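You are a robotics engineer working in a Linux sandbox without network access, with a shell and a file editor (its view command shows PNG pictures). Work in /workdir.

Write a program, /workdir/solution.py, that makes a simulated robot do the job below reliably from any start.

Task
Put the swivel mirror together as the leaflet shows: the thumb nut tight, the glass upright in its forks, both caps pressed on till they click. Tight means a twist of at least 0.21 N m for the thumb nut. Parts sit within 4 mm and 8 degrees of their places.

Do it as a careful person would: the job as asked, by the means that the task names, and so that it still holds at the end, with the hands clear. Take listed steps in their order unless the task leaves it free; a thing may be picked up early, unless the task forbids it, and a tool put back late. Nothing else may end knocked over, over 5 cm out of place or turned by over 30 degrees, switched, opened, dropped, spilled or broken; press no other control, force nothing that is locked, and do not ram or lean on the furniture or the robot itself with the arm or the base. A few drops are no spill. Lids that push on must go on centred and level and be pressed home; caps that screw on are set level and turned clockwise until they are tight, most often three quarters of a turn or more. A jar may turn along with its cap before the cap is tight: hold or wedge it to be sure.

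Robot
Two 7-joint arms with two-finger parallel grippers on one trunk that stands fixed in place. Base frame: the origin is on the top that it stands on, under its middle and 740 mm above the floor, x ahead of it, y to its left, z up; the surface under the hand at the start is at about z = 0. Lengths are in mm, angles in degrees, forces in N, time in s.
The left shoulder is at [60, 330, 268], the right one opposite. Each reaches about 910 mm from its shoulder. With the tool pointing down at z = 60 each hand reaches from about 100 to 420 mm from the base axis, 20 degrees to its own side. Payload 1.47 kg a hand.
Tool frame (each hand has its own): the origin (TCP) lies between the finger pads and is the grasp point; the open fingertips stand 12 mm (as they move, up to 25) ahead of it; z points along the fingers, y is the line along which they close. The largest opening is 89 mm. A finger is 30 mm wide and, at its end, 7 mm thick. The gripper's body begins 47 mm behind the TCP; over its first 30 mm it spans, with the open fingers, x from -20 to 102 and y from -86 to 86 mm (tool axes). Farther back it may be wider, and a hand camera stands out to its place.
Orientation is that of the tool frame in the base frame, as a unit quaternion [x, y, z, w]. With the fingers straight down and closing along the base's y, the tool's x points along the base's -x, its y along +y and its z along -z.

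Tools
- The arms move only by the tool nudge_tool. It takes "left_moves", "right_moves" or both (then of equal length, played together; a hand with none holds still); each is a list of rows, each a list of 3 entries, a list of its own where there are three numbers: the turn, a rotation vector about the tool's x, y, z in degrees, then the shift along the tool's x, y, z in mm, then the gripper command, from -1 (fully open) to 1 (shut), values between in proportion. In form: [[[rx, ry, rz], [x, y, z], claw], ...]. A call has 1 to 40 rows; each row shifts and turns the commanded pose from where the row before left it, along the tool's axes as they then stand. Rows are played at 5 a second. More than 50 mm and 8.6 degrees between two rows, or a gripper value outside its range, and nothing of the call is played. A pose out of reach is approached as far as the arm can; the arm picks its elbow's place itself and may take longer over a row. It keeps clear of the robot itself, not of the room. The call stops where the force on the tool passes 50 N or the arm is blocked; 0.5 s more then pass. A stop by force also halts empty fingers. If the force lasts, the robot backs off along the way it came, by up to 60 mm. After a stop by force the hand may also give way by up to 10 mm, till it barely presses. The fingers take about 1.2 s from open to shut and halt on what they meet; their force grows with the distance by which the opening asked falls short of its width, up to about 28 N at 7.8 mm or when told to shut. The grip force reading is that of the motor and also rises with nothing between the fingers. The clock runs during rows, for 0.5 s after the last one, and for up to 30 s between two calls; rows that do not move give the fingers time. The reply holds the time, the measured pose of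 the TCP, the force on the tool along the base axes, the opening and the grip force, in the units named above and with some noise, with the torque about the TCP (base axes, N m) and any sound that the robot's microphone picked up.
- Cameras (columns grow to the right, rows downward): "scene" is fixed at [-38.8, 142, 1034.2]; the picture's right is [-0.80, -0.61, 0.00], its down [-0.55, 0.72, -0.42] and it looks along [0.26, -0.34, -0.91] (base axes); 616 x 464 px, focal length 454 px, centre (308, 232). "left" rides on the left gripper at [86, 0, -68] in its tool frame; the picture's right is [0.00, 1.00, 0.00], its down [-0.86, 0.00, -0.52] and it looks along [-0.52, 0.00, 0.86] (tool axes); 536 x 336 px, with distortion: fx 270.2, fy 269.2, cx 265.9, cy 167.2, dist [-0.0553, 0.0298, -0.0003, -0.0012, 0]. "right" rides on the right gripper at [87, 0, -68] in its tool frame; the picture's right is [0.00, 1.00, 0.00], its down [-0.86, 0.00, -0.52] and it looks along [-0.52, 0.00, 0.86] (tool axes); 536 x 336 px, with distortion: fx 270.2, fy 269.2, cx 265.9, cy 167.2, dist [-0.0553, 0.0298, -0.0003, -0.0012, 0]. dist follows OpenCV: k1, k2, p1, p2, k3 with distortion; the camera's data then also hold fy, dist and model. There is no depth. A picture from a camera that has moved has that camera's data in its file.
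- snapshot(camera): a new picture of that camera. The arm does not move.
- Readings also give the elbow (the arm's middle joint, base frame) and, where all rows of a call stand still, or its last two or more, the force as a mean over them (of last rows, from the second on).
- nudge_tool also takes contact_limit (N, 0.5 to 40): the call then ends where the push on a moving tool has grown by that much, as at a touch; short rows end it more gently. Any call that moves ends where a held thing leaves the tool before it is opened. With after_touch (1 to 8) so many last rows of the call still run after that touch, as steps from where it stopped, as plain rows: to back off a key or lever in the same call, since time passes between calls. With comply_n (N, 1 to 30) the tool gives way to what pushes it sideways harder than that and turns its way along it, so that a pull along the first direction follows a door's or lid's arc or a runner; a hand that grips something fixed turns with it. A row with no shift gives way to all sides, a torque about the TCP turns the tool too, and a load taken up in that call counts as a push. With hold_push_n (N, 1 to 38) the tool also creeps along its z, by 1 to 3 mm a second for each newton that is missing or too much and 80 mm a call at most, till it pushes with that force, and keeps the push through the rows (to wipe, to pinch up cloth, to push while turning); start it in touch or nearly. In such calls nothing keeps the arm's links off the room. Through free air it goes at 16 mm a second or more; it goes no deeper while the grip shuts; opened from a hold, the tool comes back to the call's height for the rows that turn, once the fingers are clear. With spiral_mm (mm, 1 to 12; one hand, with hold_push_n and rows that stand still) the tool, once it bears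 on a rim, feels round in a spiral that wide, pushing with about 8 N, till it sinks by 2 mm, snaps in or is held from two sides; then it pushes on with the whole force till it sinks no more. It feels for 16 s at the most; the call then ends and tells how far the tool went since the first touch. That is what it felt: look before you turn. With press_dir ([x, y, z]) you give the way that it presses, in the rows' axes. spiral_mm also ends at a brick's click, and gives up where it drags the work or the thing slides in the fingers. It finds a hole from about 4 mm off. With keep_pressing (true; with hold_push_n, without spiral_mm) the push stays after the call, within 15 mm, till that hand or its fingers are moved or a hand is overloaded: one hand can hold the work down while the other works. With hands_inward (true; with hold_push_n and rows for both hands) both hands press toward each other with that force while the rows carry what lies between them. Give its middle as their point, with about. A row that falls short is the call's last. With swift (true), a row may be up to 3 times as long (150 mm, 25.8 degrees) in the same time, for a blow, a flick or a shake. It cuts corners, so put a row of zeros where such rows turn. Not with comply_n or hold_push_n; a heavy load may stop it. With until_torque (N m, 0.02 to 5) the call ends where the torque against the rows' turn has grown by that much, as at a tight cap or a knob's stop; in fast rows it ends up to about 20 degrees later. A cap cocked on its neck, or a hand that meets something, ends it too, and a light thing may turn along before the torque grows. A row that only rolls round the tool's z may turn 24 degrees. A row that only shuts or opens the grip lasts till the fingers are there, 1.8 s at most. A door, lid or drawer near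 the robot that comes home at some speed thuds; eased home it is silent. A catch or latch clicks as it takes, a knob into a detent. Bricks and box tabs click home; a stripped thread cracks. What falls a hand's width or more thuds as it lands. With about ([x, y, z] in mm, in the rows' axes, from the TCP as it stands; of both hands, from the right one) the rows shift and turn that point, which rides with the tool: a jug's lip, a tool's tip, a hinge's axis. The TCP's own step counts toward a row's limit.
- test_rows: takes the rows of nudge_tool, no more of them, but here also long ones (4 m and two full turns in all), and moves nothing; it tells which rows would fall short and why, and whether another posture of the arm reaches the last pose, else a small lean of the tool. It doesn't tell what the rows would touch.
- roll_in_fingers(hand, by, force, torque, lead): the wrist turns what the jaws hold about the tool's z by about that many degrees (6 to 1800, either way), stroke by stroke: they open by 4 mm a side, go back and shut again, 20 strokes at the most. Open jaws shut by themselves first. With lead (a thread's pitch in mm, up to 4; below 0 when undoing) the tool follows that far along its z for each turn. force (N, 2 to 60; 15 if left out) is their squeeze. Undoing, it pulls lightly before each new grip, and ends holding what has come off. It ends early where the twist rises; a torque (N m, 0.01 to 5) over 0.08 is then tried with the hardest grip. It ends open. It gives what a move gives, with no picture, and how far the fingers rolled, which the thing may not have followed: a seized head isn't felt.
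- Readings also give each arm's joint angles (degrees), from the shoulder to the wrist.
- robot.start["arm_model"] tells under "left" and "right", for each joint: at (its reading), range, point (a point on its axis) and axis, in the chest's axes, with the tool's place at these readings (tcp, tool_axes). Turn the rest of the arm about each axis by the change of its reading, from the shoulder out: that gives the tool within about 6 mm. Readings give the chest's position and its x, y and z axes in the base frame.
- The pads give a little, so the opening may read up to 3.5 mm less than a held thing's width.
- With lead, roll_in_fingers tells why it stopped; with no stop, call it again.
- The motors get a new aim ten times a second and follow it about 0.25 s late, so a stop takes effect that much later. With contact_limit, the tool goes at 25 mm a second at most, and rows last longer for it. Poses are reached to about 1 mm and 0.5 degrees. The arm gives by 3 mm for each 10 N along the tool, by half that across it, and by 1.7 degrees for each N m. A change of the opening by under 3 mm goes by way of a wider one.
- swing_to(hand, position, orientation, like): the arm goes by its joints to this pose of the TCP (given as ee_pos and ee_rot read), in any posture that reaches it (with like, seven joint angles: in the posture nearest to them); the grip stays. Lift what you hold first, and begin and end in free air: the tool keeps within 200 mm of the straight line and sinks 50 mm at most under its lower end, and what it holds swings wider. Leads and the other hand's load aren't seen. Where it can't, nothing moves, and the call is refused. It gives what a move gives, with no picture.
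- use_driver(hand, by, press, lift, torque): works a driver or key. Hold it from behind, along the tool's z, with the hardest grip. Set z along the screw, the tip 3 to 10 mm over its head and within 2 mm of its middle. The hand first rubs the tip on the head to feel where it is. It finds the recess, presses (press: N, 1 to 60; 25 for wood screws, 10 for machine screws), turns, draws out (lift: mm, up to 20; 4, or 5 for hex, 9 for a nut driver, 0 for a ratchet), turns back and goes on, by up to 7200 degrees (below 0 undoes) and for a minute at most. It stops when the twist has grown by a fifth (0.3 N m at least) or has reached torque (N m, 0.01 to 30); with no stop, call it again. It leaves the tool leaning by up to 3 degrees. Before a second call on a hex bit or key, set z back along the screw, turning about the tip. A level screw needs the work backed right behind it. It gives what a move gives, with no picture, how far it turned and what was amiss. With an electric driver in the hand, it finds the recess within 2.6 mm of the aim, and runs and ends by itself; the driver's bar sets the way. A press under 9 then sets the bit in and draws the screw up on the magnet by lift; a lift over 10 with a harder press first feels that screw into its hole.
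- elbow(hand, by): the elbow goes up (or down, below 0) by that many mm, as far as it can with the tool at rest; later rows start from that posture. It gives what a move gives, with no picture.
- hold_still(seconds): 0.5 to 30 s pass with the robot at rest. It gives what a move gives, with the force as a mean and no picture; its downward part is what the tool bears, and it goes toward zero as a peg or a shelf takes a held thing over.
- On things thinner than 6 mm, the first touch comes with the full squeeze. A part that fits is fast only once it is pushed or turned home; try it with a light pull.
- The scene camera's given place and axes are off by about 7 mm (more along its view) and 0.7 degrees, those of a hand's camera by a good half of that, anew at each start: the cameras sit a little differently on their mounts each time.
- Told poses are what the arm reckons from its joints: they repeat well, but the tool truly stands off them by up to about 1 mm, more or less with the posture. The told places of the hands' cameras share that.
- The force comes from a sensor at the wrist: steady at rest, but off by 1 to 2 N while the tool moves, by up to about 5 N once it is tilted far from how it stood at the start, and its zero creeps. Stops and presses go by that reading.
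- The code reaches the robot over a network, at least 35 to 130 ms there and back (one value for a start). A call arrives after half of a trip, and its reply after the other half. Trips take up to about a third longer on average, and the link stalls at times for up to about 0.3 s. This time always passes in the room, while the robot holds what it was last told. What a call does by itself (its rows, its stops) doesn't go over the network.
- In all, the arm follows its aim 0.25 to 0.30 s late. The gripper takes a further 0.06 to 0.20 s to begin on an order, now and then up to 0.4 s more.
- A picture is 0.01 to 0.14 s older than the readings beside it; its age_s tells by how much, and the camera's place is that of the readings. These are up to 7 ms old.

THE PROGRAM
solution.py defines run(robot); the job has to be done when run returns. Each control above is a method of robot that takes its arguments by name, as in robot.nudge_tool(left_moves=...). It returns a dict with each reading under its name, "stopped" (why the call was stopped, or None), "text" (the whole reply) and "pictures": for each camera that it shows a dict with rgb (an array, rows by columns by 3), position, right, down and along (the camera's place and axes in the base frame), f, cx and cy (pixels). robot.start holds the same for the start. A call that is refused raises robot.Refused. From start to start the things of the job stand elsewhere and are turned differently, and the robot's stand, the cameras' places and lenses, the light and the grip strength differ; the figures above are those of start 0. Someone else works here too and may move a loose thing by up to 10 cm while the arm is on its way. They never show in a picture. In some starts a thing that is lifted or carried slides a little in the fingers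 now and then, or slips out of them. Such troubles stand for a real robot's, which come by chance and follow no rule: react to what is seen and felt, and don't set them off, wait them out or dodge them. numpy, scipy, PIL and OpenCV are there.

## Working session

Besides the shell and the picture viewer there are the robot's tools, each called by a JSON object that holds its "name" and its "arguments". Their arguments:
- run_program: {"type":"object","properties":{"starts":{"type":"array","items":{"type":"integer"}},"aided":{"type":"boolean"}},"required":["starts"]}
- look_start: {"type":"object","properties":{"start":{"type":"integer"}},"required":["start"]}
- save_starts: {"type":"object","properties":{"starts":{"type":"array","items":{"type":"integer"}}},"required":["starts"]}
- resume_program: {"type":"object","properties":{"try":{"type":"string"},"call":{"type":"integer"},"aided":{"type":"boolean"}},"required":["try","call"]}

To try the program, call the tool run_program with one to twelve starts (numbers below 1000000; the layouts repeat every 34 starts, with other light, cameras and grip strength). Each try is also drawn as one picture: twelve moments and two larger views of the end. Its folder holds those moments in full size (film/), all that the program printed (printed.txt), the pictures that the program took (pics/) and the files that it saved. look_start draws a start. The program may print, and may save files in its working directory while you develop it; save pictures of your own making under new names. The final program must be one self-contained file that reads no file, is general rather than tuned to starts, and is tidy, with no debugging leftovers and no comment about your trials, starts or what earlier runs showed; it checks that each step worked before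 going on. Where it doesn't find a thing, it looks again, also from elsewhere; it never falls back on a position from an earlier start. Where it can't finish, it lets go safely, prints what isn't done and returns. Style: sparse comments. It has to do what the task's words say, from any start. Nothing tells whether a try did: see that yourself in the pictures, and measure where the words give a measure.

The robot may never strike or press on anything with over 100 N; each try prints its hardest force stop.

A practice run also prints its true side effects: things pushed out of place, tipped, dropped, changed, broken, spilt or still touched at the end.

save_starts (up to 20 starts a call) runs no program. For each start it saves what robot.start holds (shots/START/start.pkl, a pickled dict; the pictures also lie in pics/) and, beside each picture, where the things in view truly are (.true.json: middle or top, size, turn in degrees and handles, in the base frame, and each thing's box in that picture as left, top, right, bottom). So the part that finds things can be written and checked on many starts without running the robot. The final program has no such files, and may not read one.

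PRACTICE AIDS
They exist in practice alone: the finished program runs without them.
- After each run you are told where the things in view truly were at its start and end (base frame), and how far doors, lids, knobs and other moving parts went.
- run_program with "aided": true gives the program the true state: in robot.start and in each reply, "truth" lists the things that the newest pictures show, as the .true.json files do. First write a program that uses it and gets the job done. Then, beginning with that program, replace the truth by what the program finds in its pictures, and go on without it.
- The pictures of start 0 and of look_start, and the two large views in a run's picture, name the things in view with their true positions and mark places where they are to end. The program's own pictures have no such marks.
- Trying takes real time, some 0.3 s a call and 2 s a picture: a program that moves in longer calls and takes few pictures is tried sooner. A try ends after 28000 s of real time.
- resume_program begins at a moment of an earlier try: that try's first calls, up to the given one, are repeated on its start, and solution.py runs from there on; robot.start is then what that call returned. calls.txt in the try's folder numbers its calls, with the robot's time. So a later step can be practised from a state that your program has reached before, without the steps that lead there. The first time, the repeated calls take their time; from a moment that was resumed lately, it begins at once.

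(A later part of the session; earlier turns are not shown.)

View /workdir/runs/039_start310/film.png

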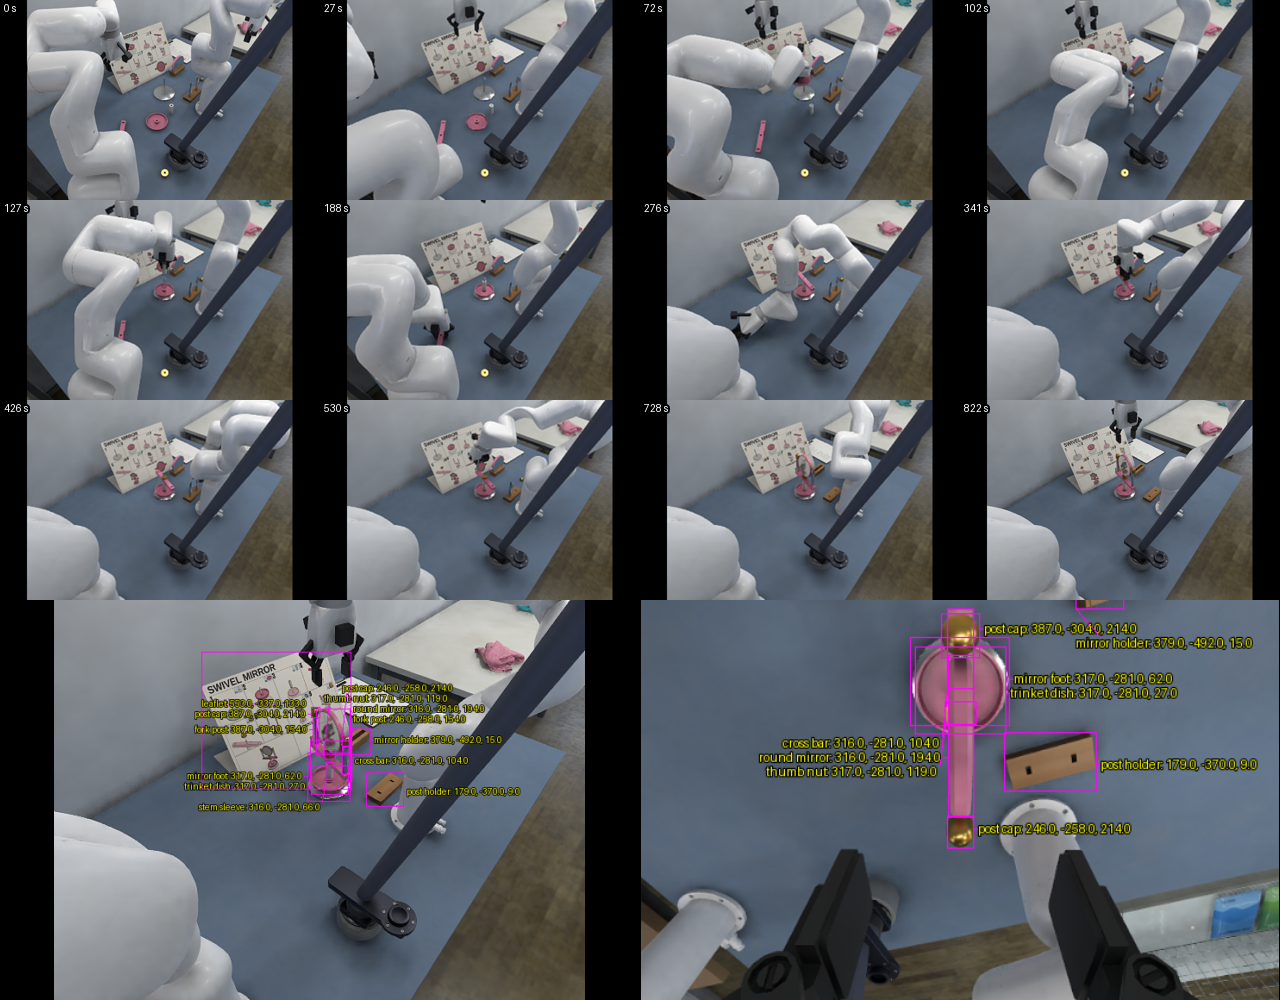

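View /workdir/runs/039_start307/film.png

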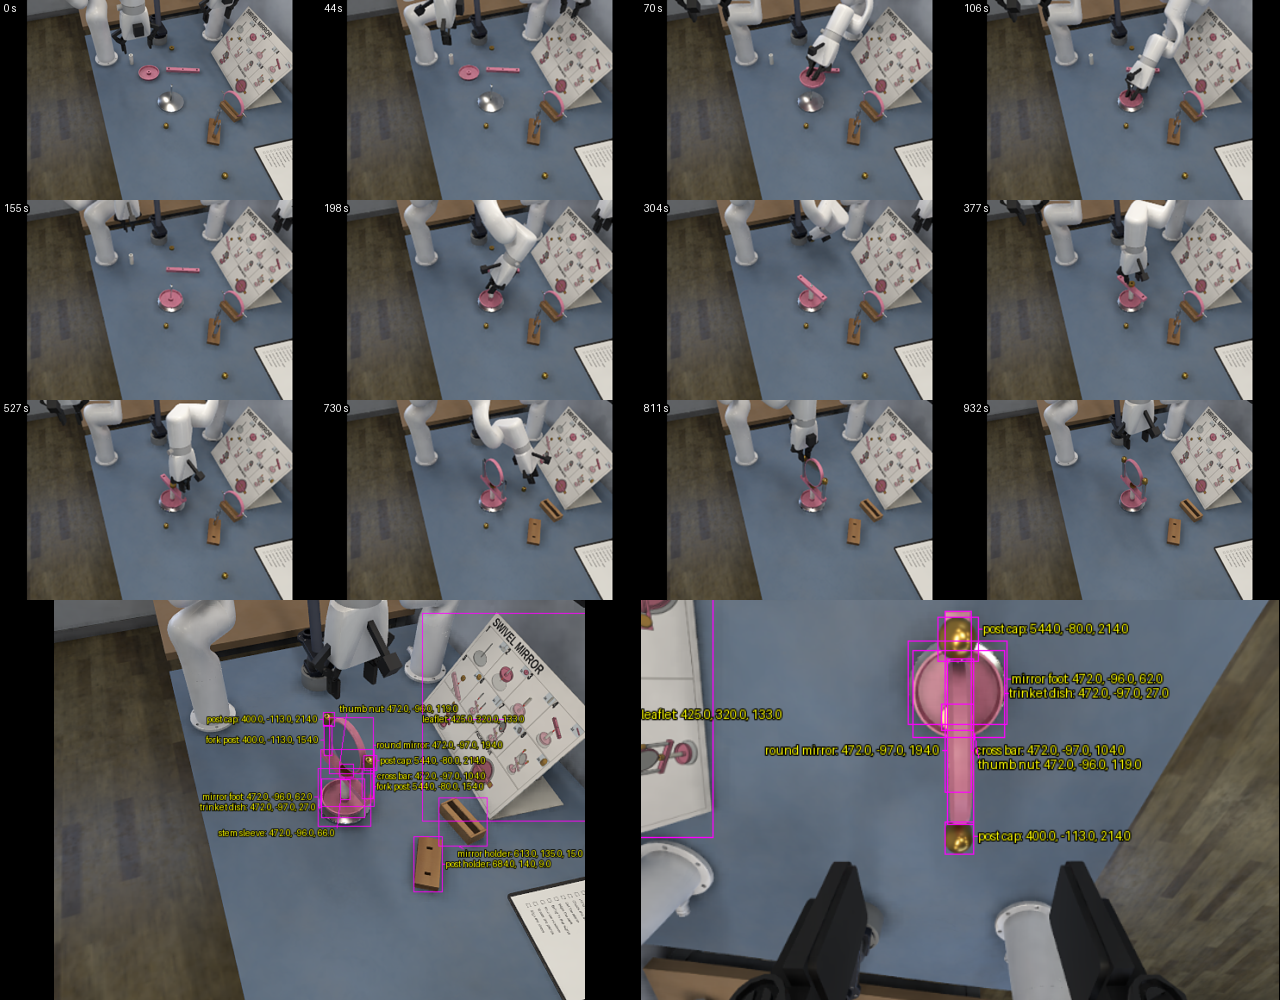

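View /workdir/runs/039_start308/film.png

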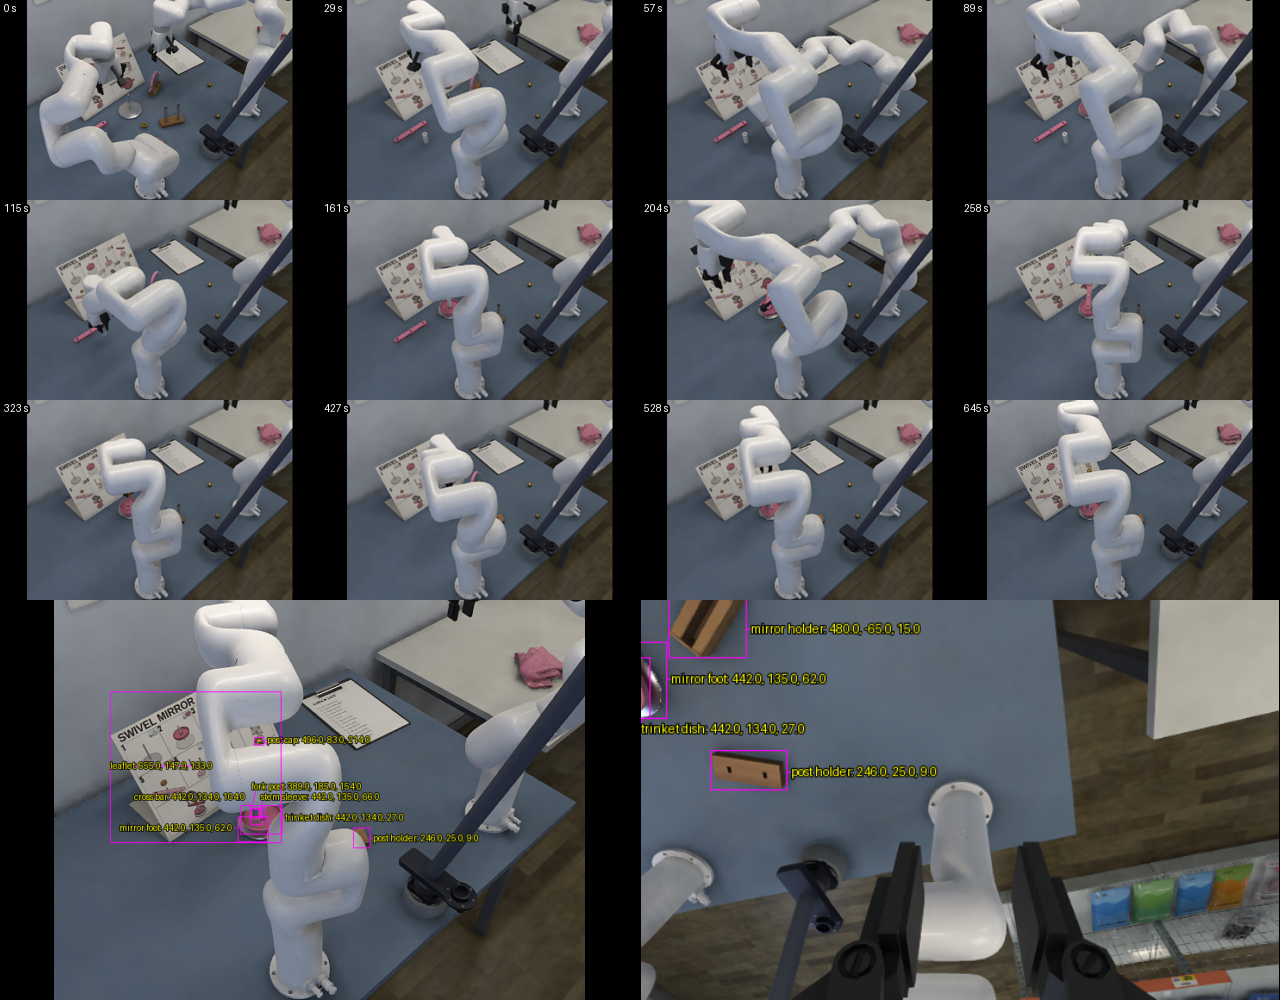

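```bash
cd /workdir && for d in runs/039*; do cmp -s solution.py $d/solution.py && echo "$d same" || echo "$d DIFF"; done; grep -n "#" solution.py | head -60
```

```text
runs/039_start295 same
runs/039_start302 same
runs/039_start303 same
runs/039_start304 same
runs/039_start305 same
runs/039_start306 same
runs/039_start307 same
runs/039_start308 same
runs/039_start309 same
runs/039_start310 same
runs/039_start311 same
runs/039_start312 same
34:# ---------------------------------------------------------------- geometry
157:# ---------------------------------------------------------------- the robot's shape
160:ELBOW_ROOM = 148.0      # no wall stands nearer to a shoulder
289:# ---------------------------------------------------------------- moving
291:CRUISE = 135.0      # long moves pass over all loose parts, wherever they stand
313:        self.first_seen = None      # the load's pose as the camera saw it before the lift
314:        self.load_bias = None       # how the camera misjudges that pose
316:        self.way_out = None         # height and opening that free the hand from its work
317:        self.shunned = []           # postures that gave trouble
554:                    # Ways like the blocked one are likely blocked too.
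619:            # The arms may be in each other's way.
658:# ---------------------------------------------------------------- the things on the table
671:    marks: tuple = ()           # holes and flat faces whose outlines show
673:    stands: bool = True         # by itself
674:    width: float = 0.0          # between the fingers
675:    low: float = 0.0            # height of the fingertips on it
677:    tilts: tuple = TILTS        # of the hand that fits it
678:    balls: tuple = ()           # its bulk when carried
679:    falls: tuple = ()           # angles about x at which it can come to lie
754:        self.level = 0.0        # height at which it was found
755:        self.leeway = 0.0       # grows each time it seemed to have moved but had not
789:# ---------------------------------------------------------------- pictures
1004:# ---------------------------------------------------------------- finding and measuring
1126:                # The last unknown is by how much blur makes outlines look wider.
1286:# ---------------------------------------------------------------- planning
1291:TUMBLES = ((55, -33), (-33, 55), (42, -33), (-18, 55), (28, -33), (0, 55), (30, 30), (0, 0))    # the hand's tilts
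1292:RIGHTED, HALF_WAY, ONLY_MOVED = 0.0, 10.0, 25.0     # costs of what a tumble achieves
1301:    loose: bool = False     # the part may topple there
1467:                # The camera sees the post better from outside than over the glass.
1518:            # The fingers can't get at the nut with the bar over it.
1561:        # Tightening the nut may take the bar along a little.
1571:# ---------------------------------------------------------------- looking
1573:SLIDE = (1.5, 0, 4, 0, 1.5, 0)      # how a part may slide between the pads
1584:        self.clues = {}     # for a part, the close picture that didn't agree with it
1593:        # The camera's axes are told more finely than the tool's.
1603:            # There may be a wall on any side where the arm isn't out already.
1690:            # In its forks the glass swivels: it tells little about the rest and may hide more of it.
1768:                # The camera's errors cancel in the picture that shows both the cap and the post.
1793:            # It is too light to tip, and the squeeze may work it upward.
1846:# ---------------------------------------------------------------- the job
1849:SNUG, TIGHT = 0.12, 0.21        # N m: the nut has met the bar; it is tight
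1850:SUNK = 10.0                     # a part this near its seat has passed the mouth
1859:        self.origin = self.goal = None      # where the held part comes from and is to go
1860:        self.misses = 0                     # how often it has failed to go in
1919:            # A part that doesn't go in is put down and gripped anew.
1976:        # The fingers centre and square the part, but only along the line on which they close.
2031:            # After a miss: it may have rolled between the pads.
2034:            # The part hangs lower than it looked.
2070:                # It sits askew, and lifting it would pull the post out.
2146:            # The foot may go round with a seated nut before any resistance is felt.
2150:                # A weak grip slips round the nut before the whole margin is reached.
2157:            # The nut has eight flats.
2173:                # The fingers slip a little till they are on the nut's flats.
2210:        # Its pins roll to one side of their slots; tipping it the other way makes them slip to the middle.
2214:        # It comes to rest between barely open fingers.
```

```bash
cd /workdir && sed -n 2055,2165p solution.py; head -5 runs/039_start308/calls.txt | cut -c1-300; for d in runs/039*; do echo "$d clicks: $(grep -ci click $d/calls.txt) thuds: $(grep -ci thud $d/calls.txt) crack: $(grep -ci crack $d/calls.txt)"; done; grep -i -E "torque|twist" runs/039_start308/calls.txt | cut -c1-250 | tail -8
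```

```text
        """Presses harder and harder while something bears it; tells whether the cap has clicked."""
        height = arm.pose[2, 3]
        for force in (5, 8, 11, 15):
            if not self.rig.clicked and arm.pose[2, 3] > height - 14:
                arm.push(force, 5)
        return self.rig.clicked

    def press_on(self, arm, place, depth):
        for _ in self.peck(arm, place, depth):
            if self.press(arm):
                return
            self.eyes.follow_slide(arm, self.eyes.look(arm))
            if arm.above(place) < -depth / 2:
                raise Trouble("the cap went down beside its place")
            if arm.above(place) < depth / 2:
                # It sits askew, and lifting it would pull the post out.
                return
        raise Trouble("the cap doesn't go on")

    def press_home(self, cap):
        """A cap that hasn't clicked in the grip is pressed with the shut fingertips."""
        if self.rig.clicked:
            return
        self.locate(self.table.foot)
        tips = [frame(Z * (CAP.height + 8), aim(yaw, tilt)) @ frame(Z * -tip_reach(0))
                for yaw in CAP.yaws for tilt in CAP.tilts]
        solids = self.table.solids(cap)
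        options = [reach for arm in self.rig.arms for reach in reaches(arm, cap.pose, tips, PICK_LIFT, 0, solids)]
        reach = min(options, key=lambda r: r.cost + lean(-r.grip[:3, 2]) / 3)
        if not np.isfinite(reach.cost):
            raise NoWay("the cap is out of reach")
        self.reach_for(cap, reach)
        reach.arm.rise(-12, 1.2, contact_limit=3)
        if not self.press(reach.arm):
            raise Trouble("the cap didn't click")
        reach.arm.back_out()

    def stroke(self, arm, end):
        """Turns the nut clockwise up to that roll, following its thread; tells whether it met resistance."""
        count = max(1, int((end - arm.roll) / 15))
        rows = [(Z * 15, Z * THREAD_PITCH * 15 / 360)] * count
        return bool(arm.play(rows, until_torque=SNUG, comply_n=1.5)["stopped"])

    def wind_back(self, arm, by):
        count = max(1, math.ceil(by / 23))
        arm.play([(Z * -by / count, Z * 0)] * count)

    def start_nut(self, arm, place, depth):
        """Sets the nut on the rod and turns it till the thread holds it."""
        solids = self.table.solids(*self.table.pile(self.table.foot))
        low, high = arm.roll_range(solids + [solid.at(frame(Z * 45)) for solid in solids])
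        self.wind_back(arm, arm.roll - low)
        place = frame(place[:3, 3], turn(Z * heading((arm.pose @ arm.load_pose)[:3, 0])))
        for _ in self.peck(arm, place, depth):
            self.stroke(arm, high)
            if arm.resists(Z):
                return
            break
        raise Trouble("the thumb nut didn't take the thread")

    def straddle_nut(self):
        """Brings the open fingers round the nut and winds them back; gives the reach and the range of their roll."""
        table, nut = self.table, self.table.nut
        self.locate(table.foot)
        grips = [raised(grip_pose(NUT, yaw, 0), 2.5) for yaw in NUT.yaws]
        options = [reach for arm in self.rig.arms for reach in self.planner.picks(arm, nut, grips)]
        reach = min(options, key=lambda r: r.cost + np.abs(r.posture - r.arm.posture).max() / 60)
        if not np.isfinite(reach.cost):
            raise NoWay("the thumb nut is out of reach")
        arm, reach.opening = reach.arm, NUT.width + 13
        self.reach_for(nut, reach)
        low, high = arm.roll_range(table.solids(*table.pile(table.foot)))
        self.wind_back(arm, arm.roll - low)
        return reach, low, high

    def leave_nut(self, arm):
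        foot = self.table.foot
        if norm((arm.pose - foot.pose)[:2, 3]) > 6:
            foot.pose = frame((*arm.pose[:2, 3], 0), foot.pose[:3, :3])
        arm.back_out()
        self.eyes.find_bar([self.eyes.look(arm)])
        if not self.eyes.confirm(arm, self.table.nut):
            raise Trouble("the thumb nut doesn't show down on the bar")

    def tighten(self):
        reach, low, high = self.straddle_nut()
        arm, nut = reach.arm, self.table.nut
        snug, margin = False, 0.14
        while nut.local[2, 3] > NUT_SEAT - 4:
            idle, start = arm.read("wrist_torque")[2], heading(arm.pose[:3, 0])
            self.grip(nut, reach)
            # The foot may go round with a seated nut before any resistance is felt.
            if snug or nut.local[2, 3] < NUT_SEAT - THREAD_PITCH:
                if self.twist(arm, idle + TIGHT + margin):
                    break
                # A weak grip slips round the nut before the whole margin is reached.
                margin = max(margin - 0.04, 0.06)
            snug = self.stroke(arm, high)
            turned = (start - heading(arm.pose[:3, 0]) + 10) % 360 - 10
            nut.local = raised(nut.local, -THREAD_PITCH * turned / 360)
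            centre = arm.pose[:2, 3]
            arm.open_to(reach.opening)
            # The nut has eight flats.
            flats = (arm.roll - low + 5) // 45
            self.wind_back(arm, 45 * (min(flats, 1) if snug else flats))
            arm.line(frame((*centre, (nut.pose @ reach.grip)[2, 3]), aim(heading(arm.aimed[:3, 0]))))
        else:
            raise Trouble("the thumb nut doesn't get tight")
        nut.local = frame(Z * NUT_SEAT)
        self.leave_nut(arm)

1 1.0 s nudge_tool
2 2.1 s nudge_tool
3 3.5 s swing_to
4 4.5 s hold_still
5 4.6 s snapshot
runs/039_start295 clicks: 0 thuds: 0 crack: 0
runs/039_start302 clicks: 0 thuds: 0 crack: 0
runs/039_start303 clicks: 0 thuds: 0 crack: 0
runs/039_start304 clicks: 0 thuds: 0 crack: 0
runs/039_start305 clicks: 0 thuds: 0 crack: 0
runs/039_start306 clicks: 0 thuds: 0 crack: 0
runs/039_start307 clicks: 0 thuds: 0 crack: 0
runs/039_start308 clicks: 0 thuds: 0 crack: 0
runs/039_start309 clicks: 0 thuds: 0 crack: 0
runs/039_start310 clicks: 0 thuds: 0 crack: 0
runs/039_start311 clicks: 0 thuds: 0 crack: 0
runs/039_start312 clicks: 0 thuds: 0 crack: 0
```

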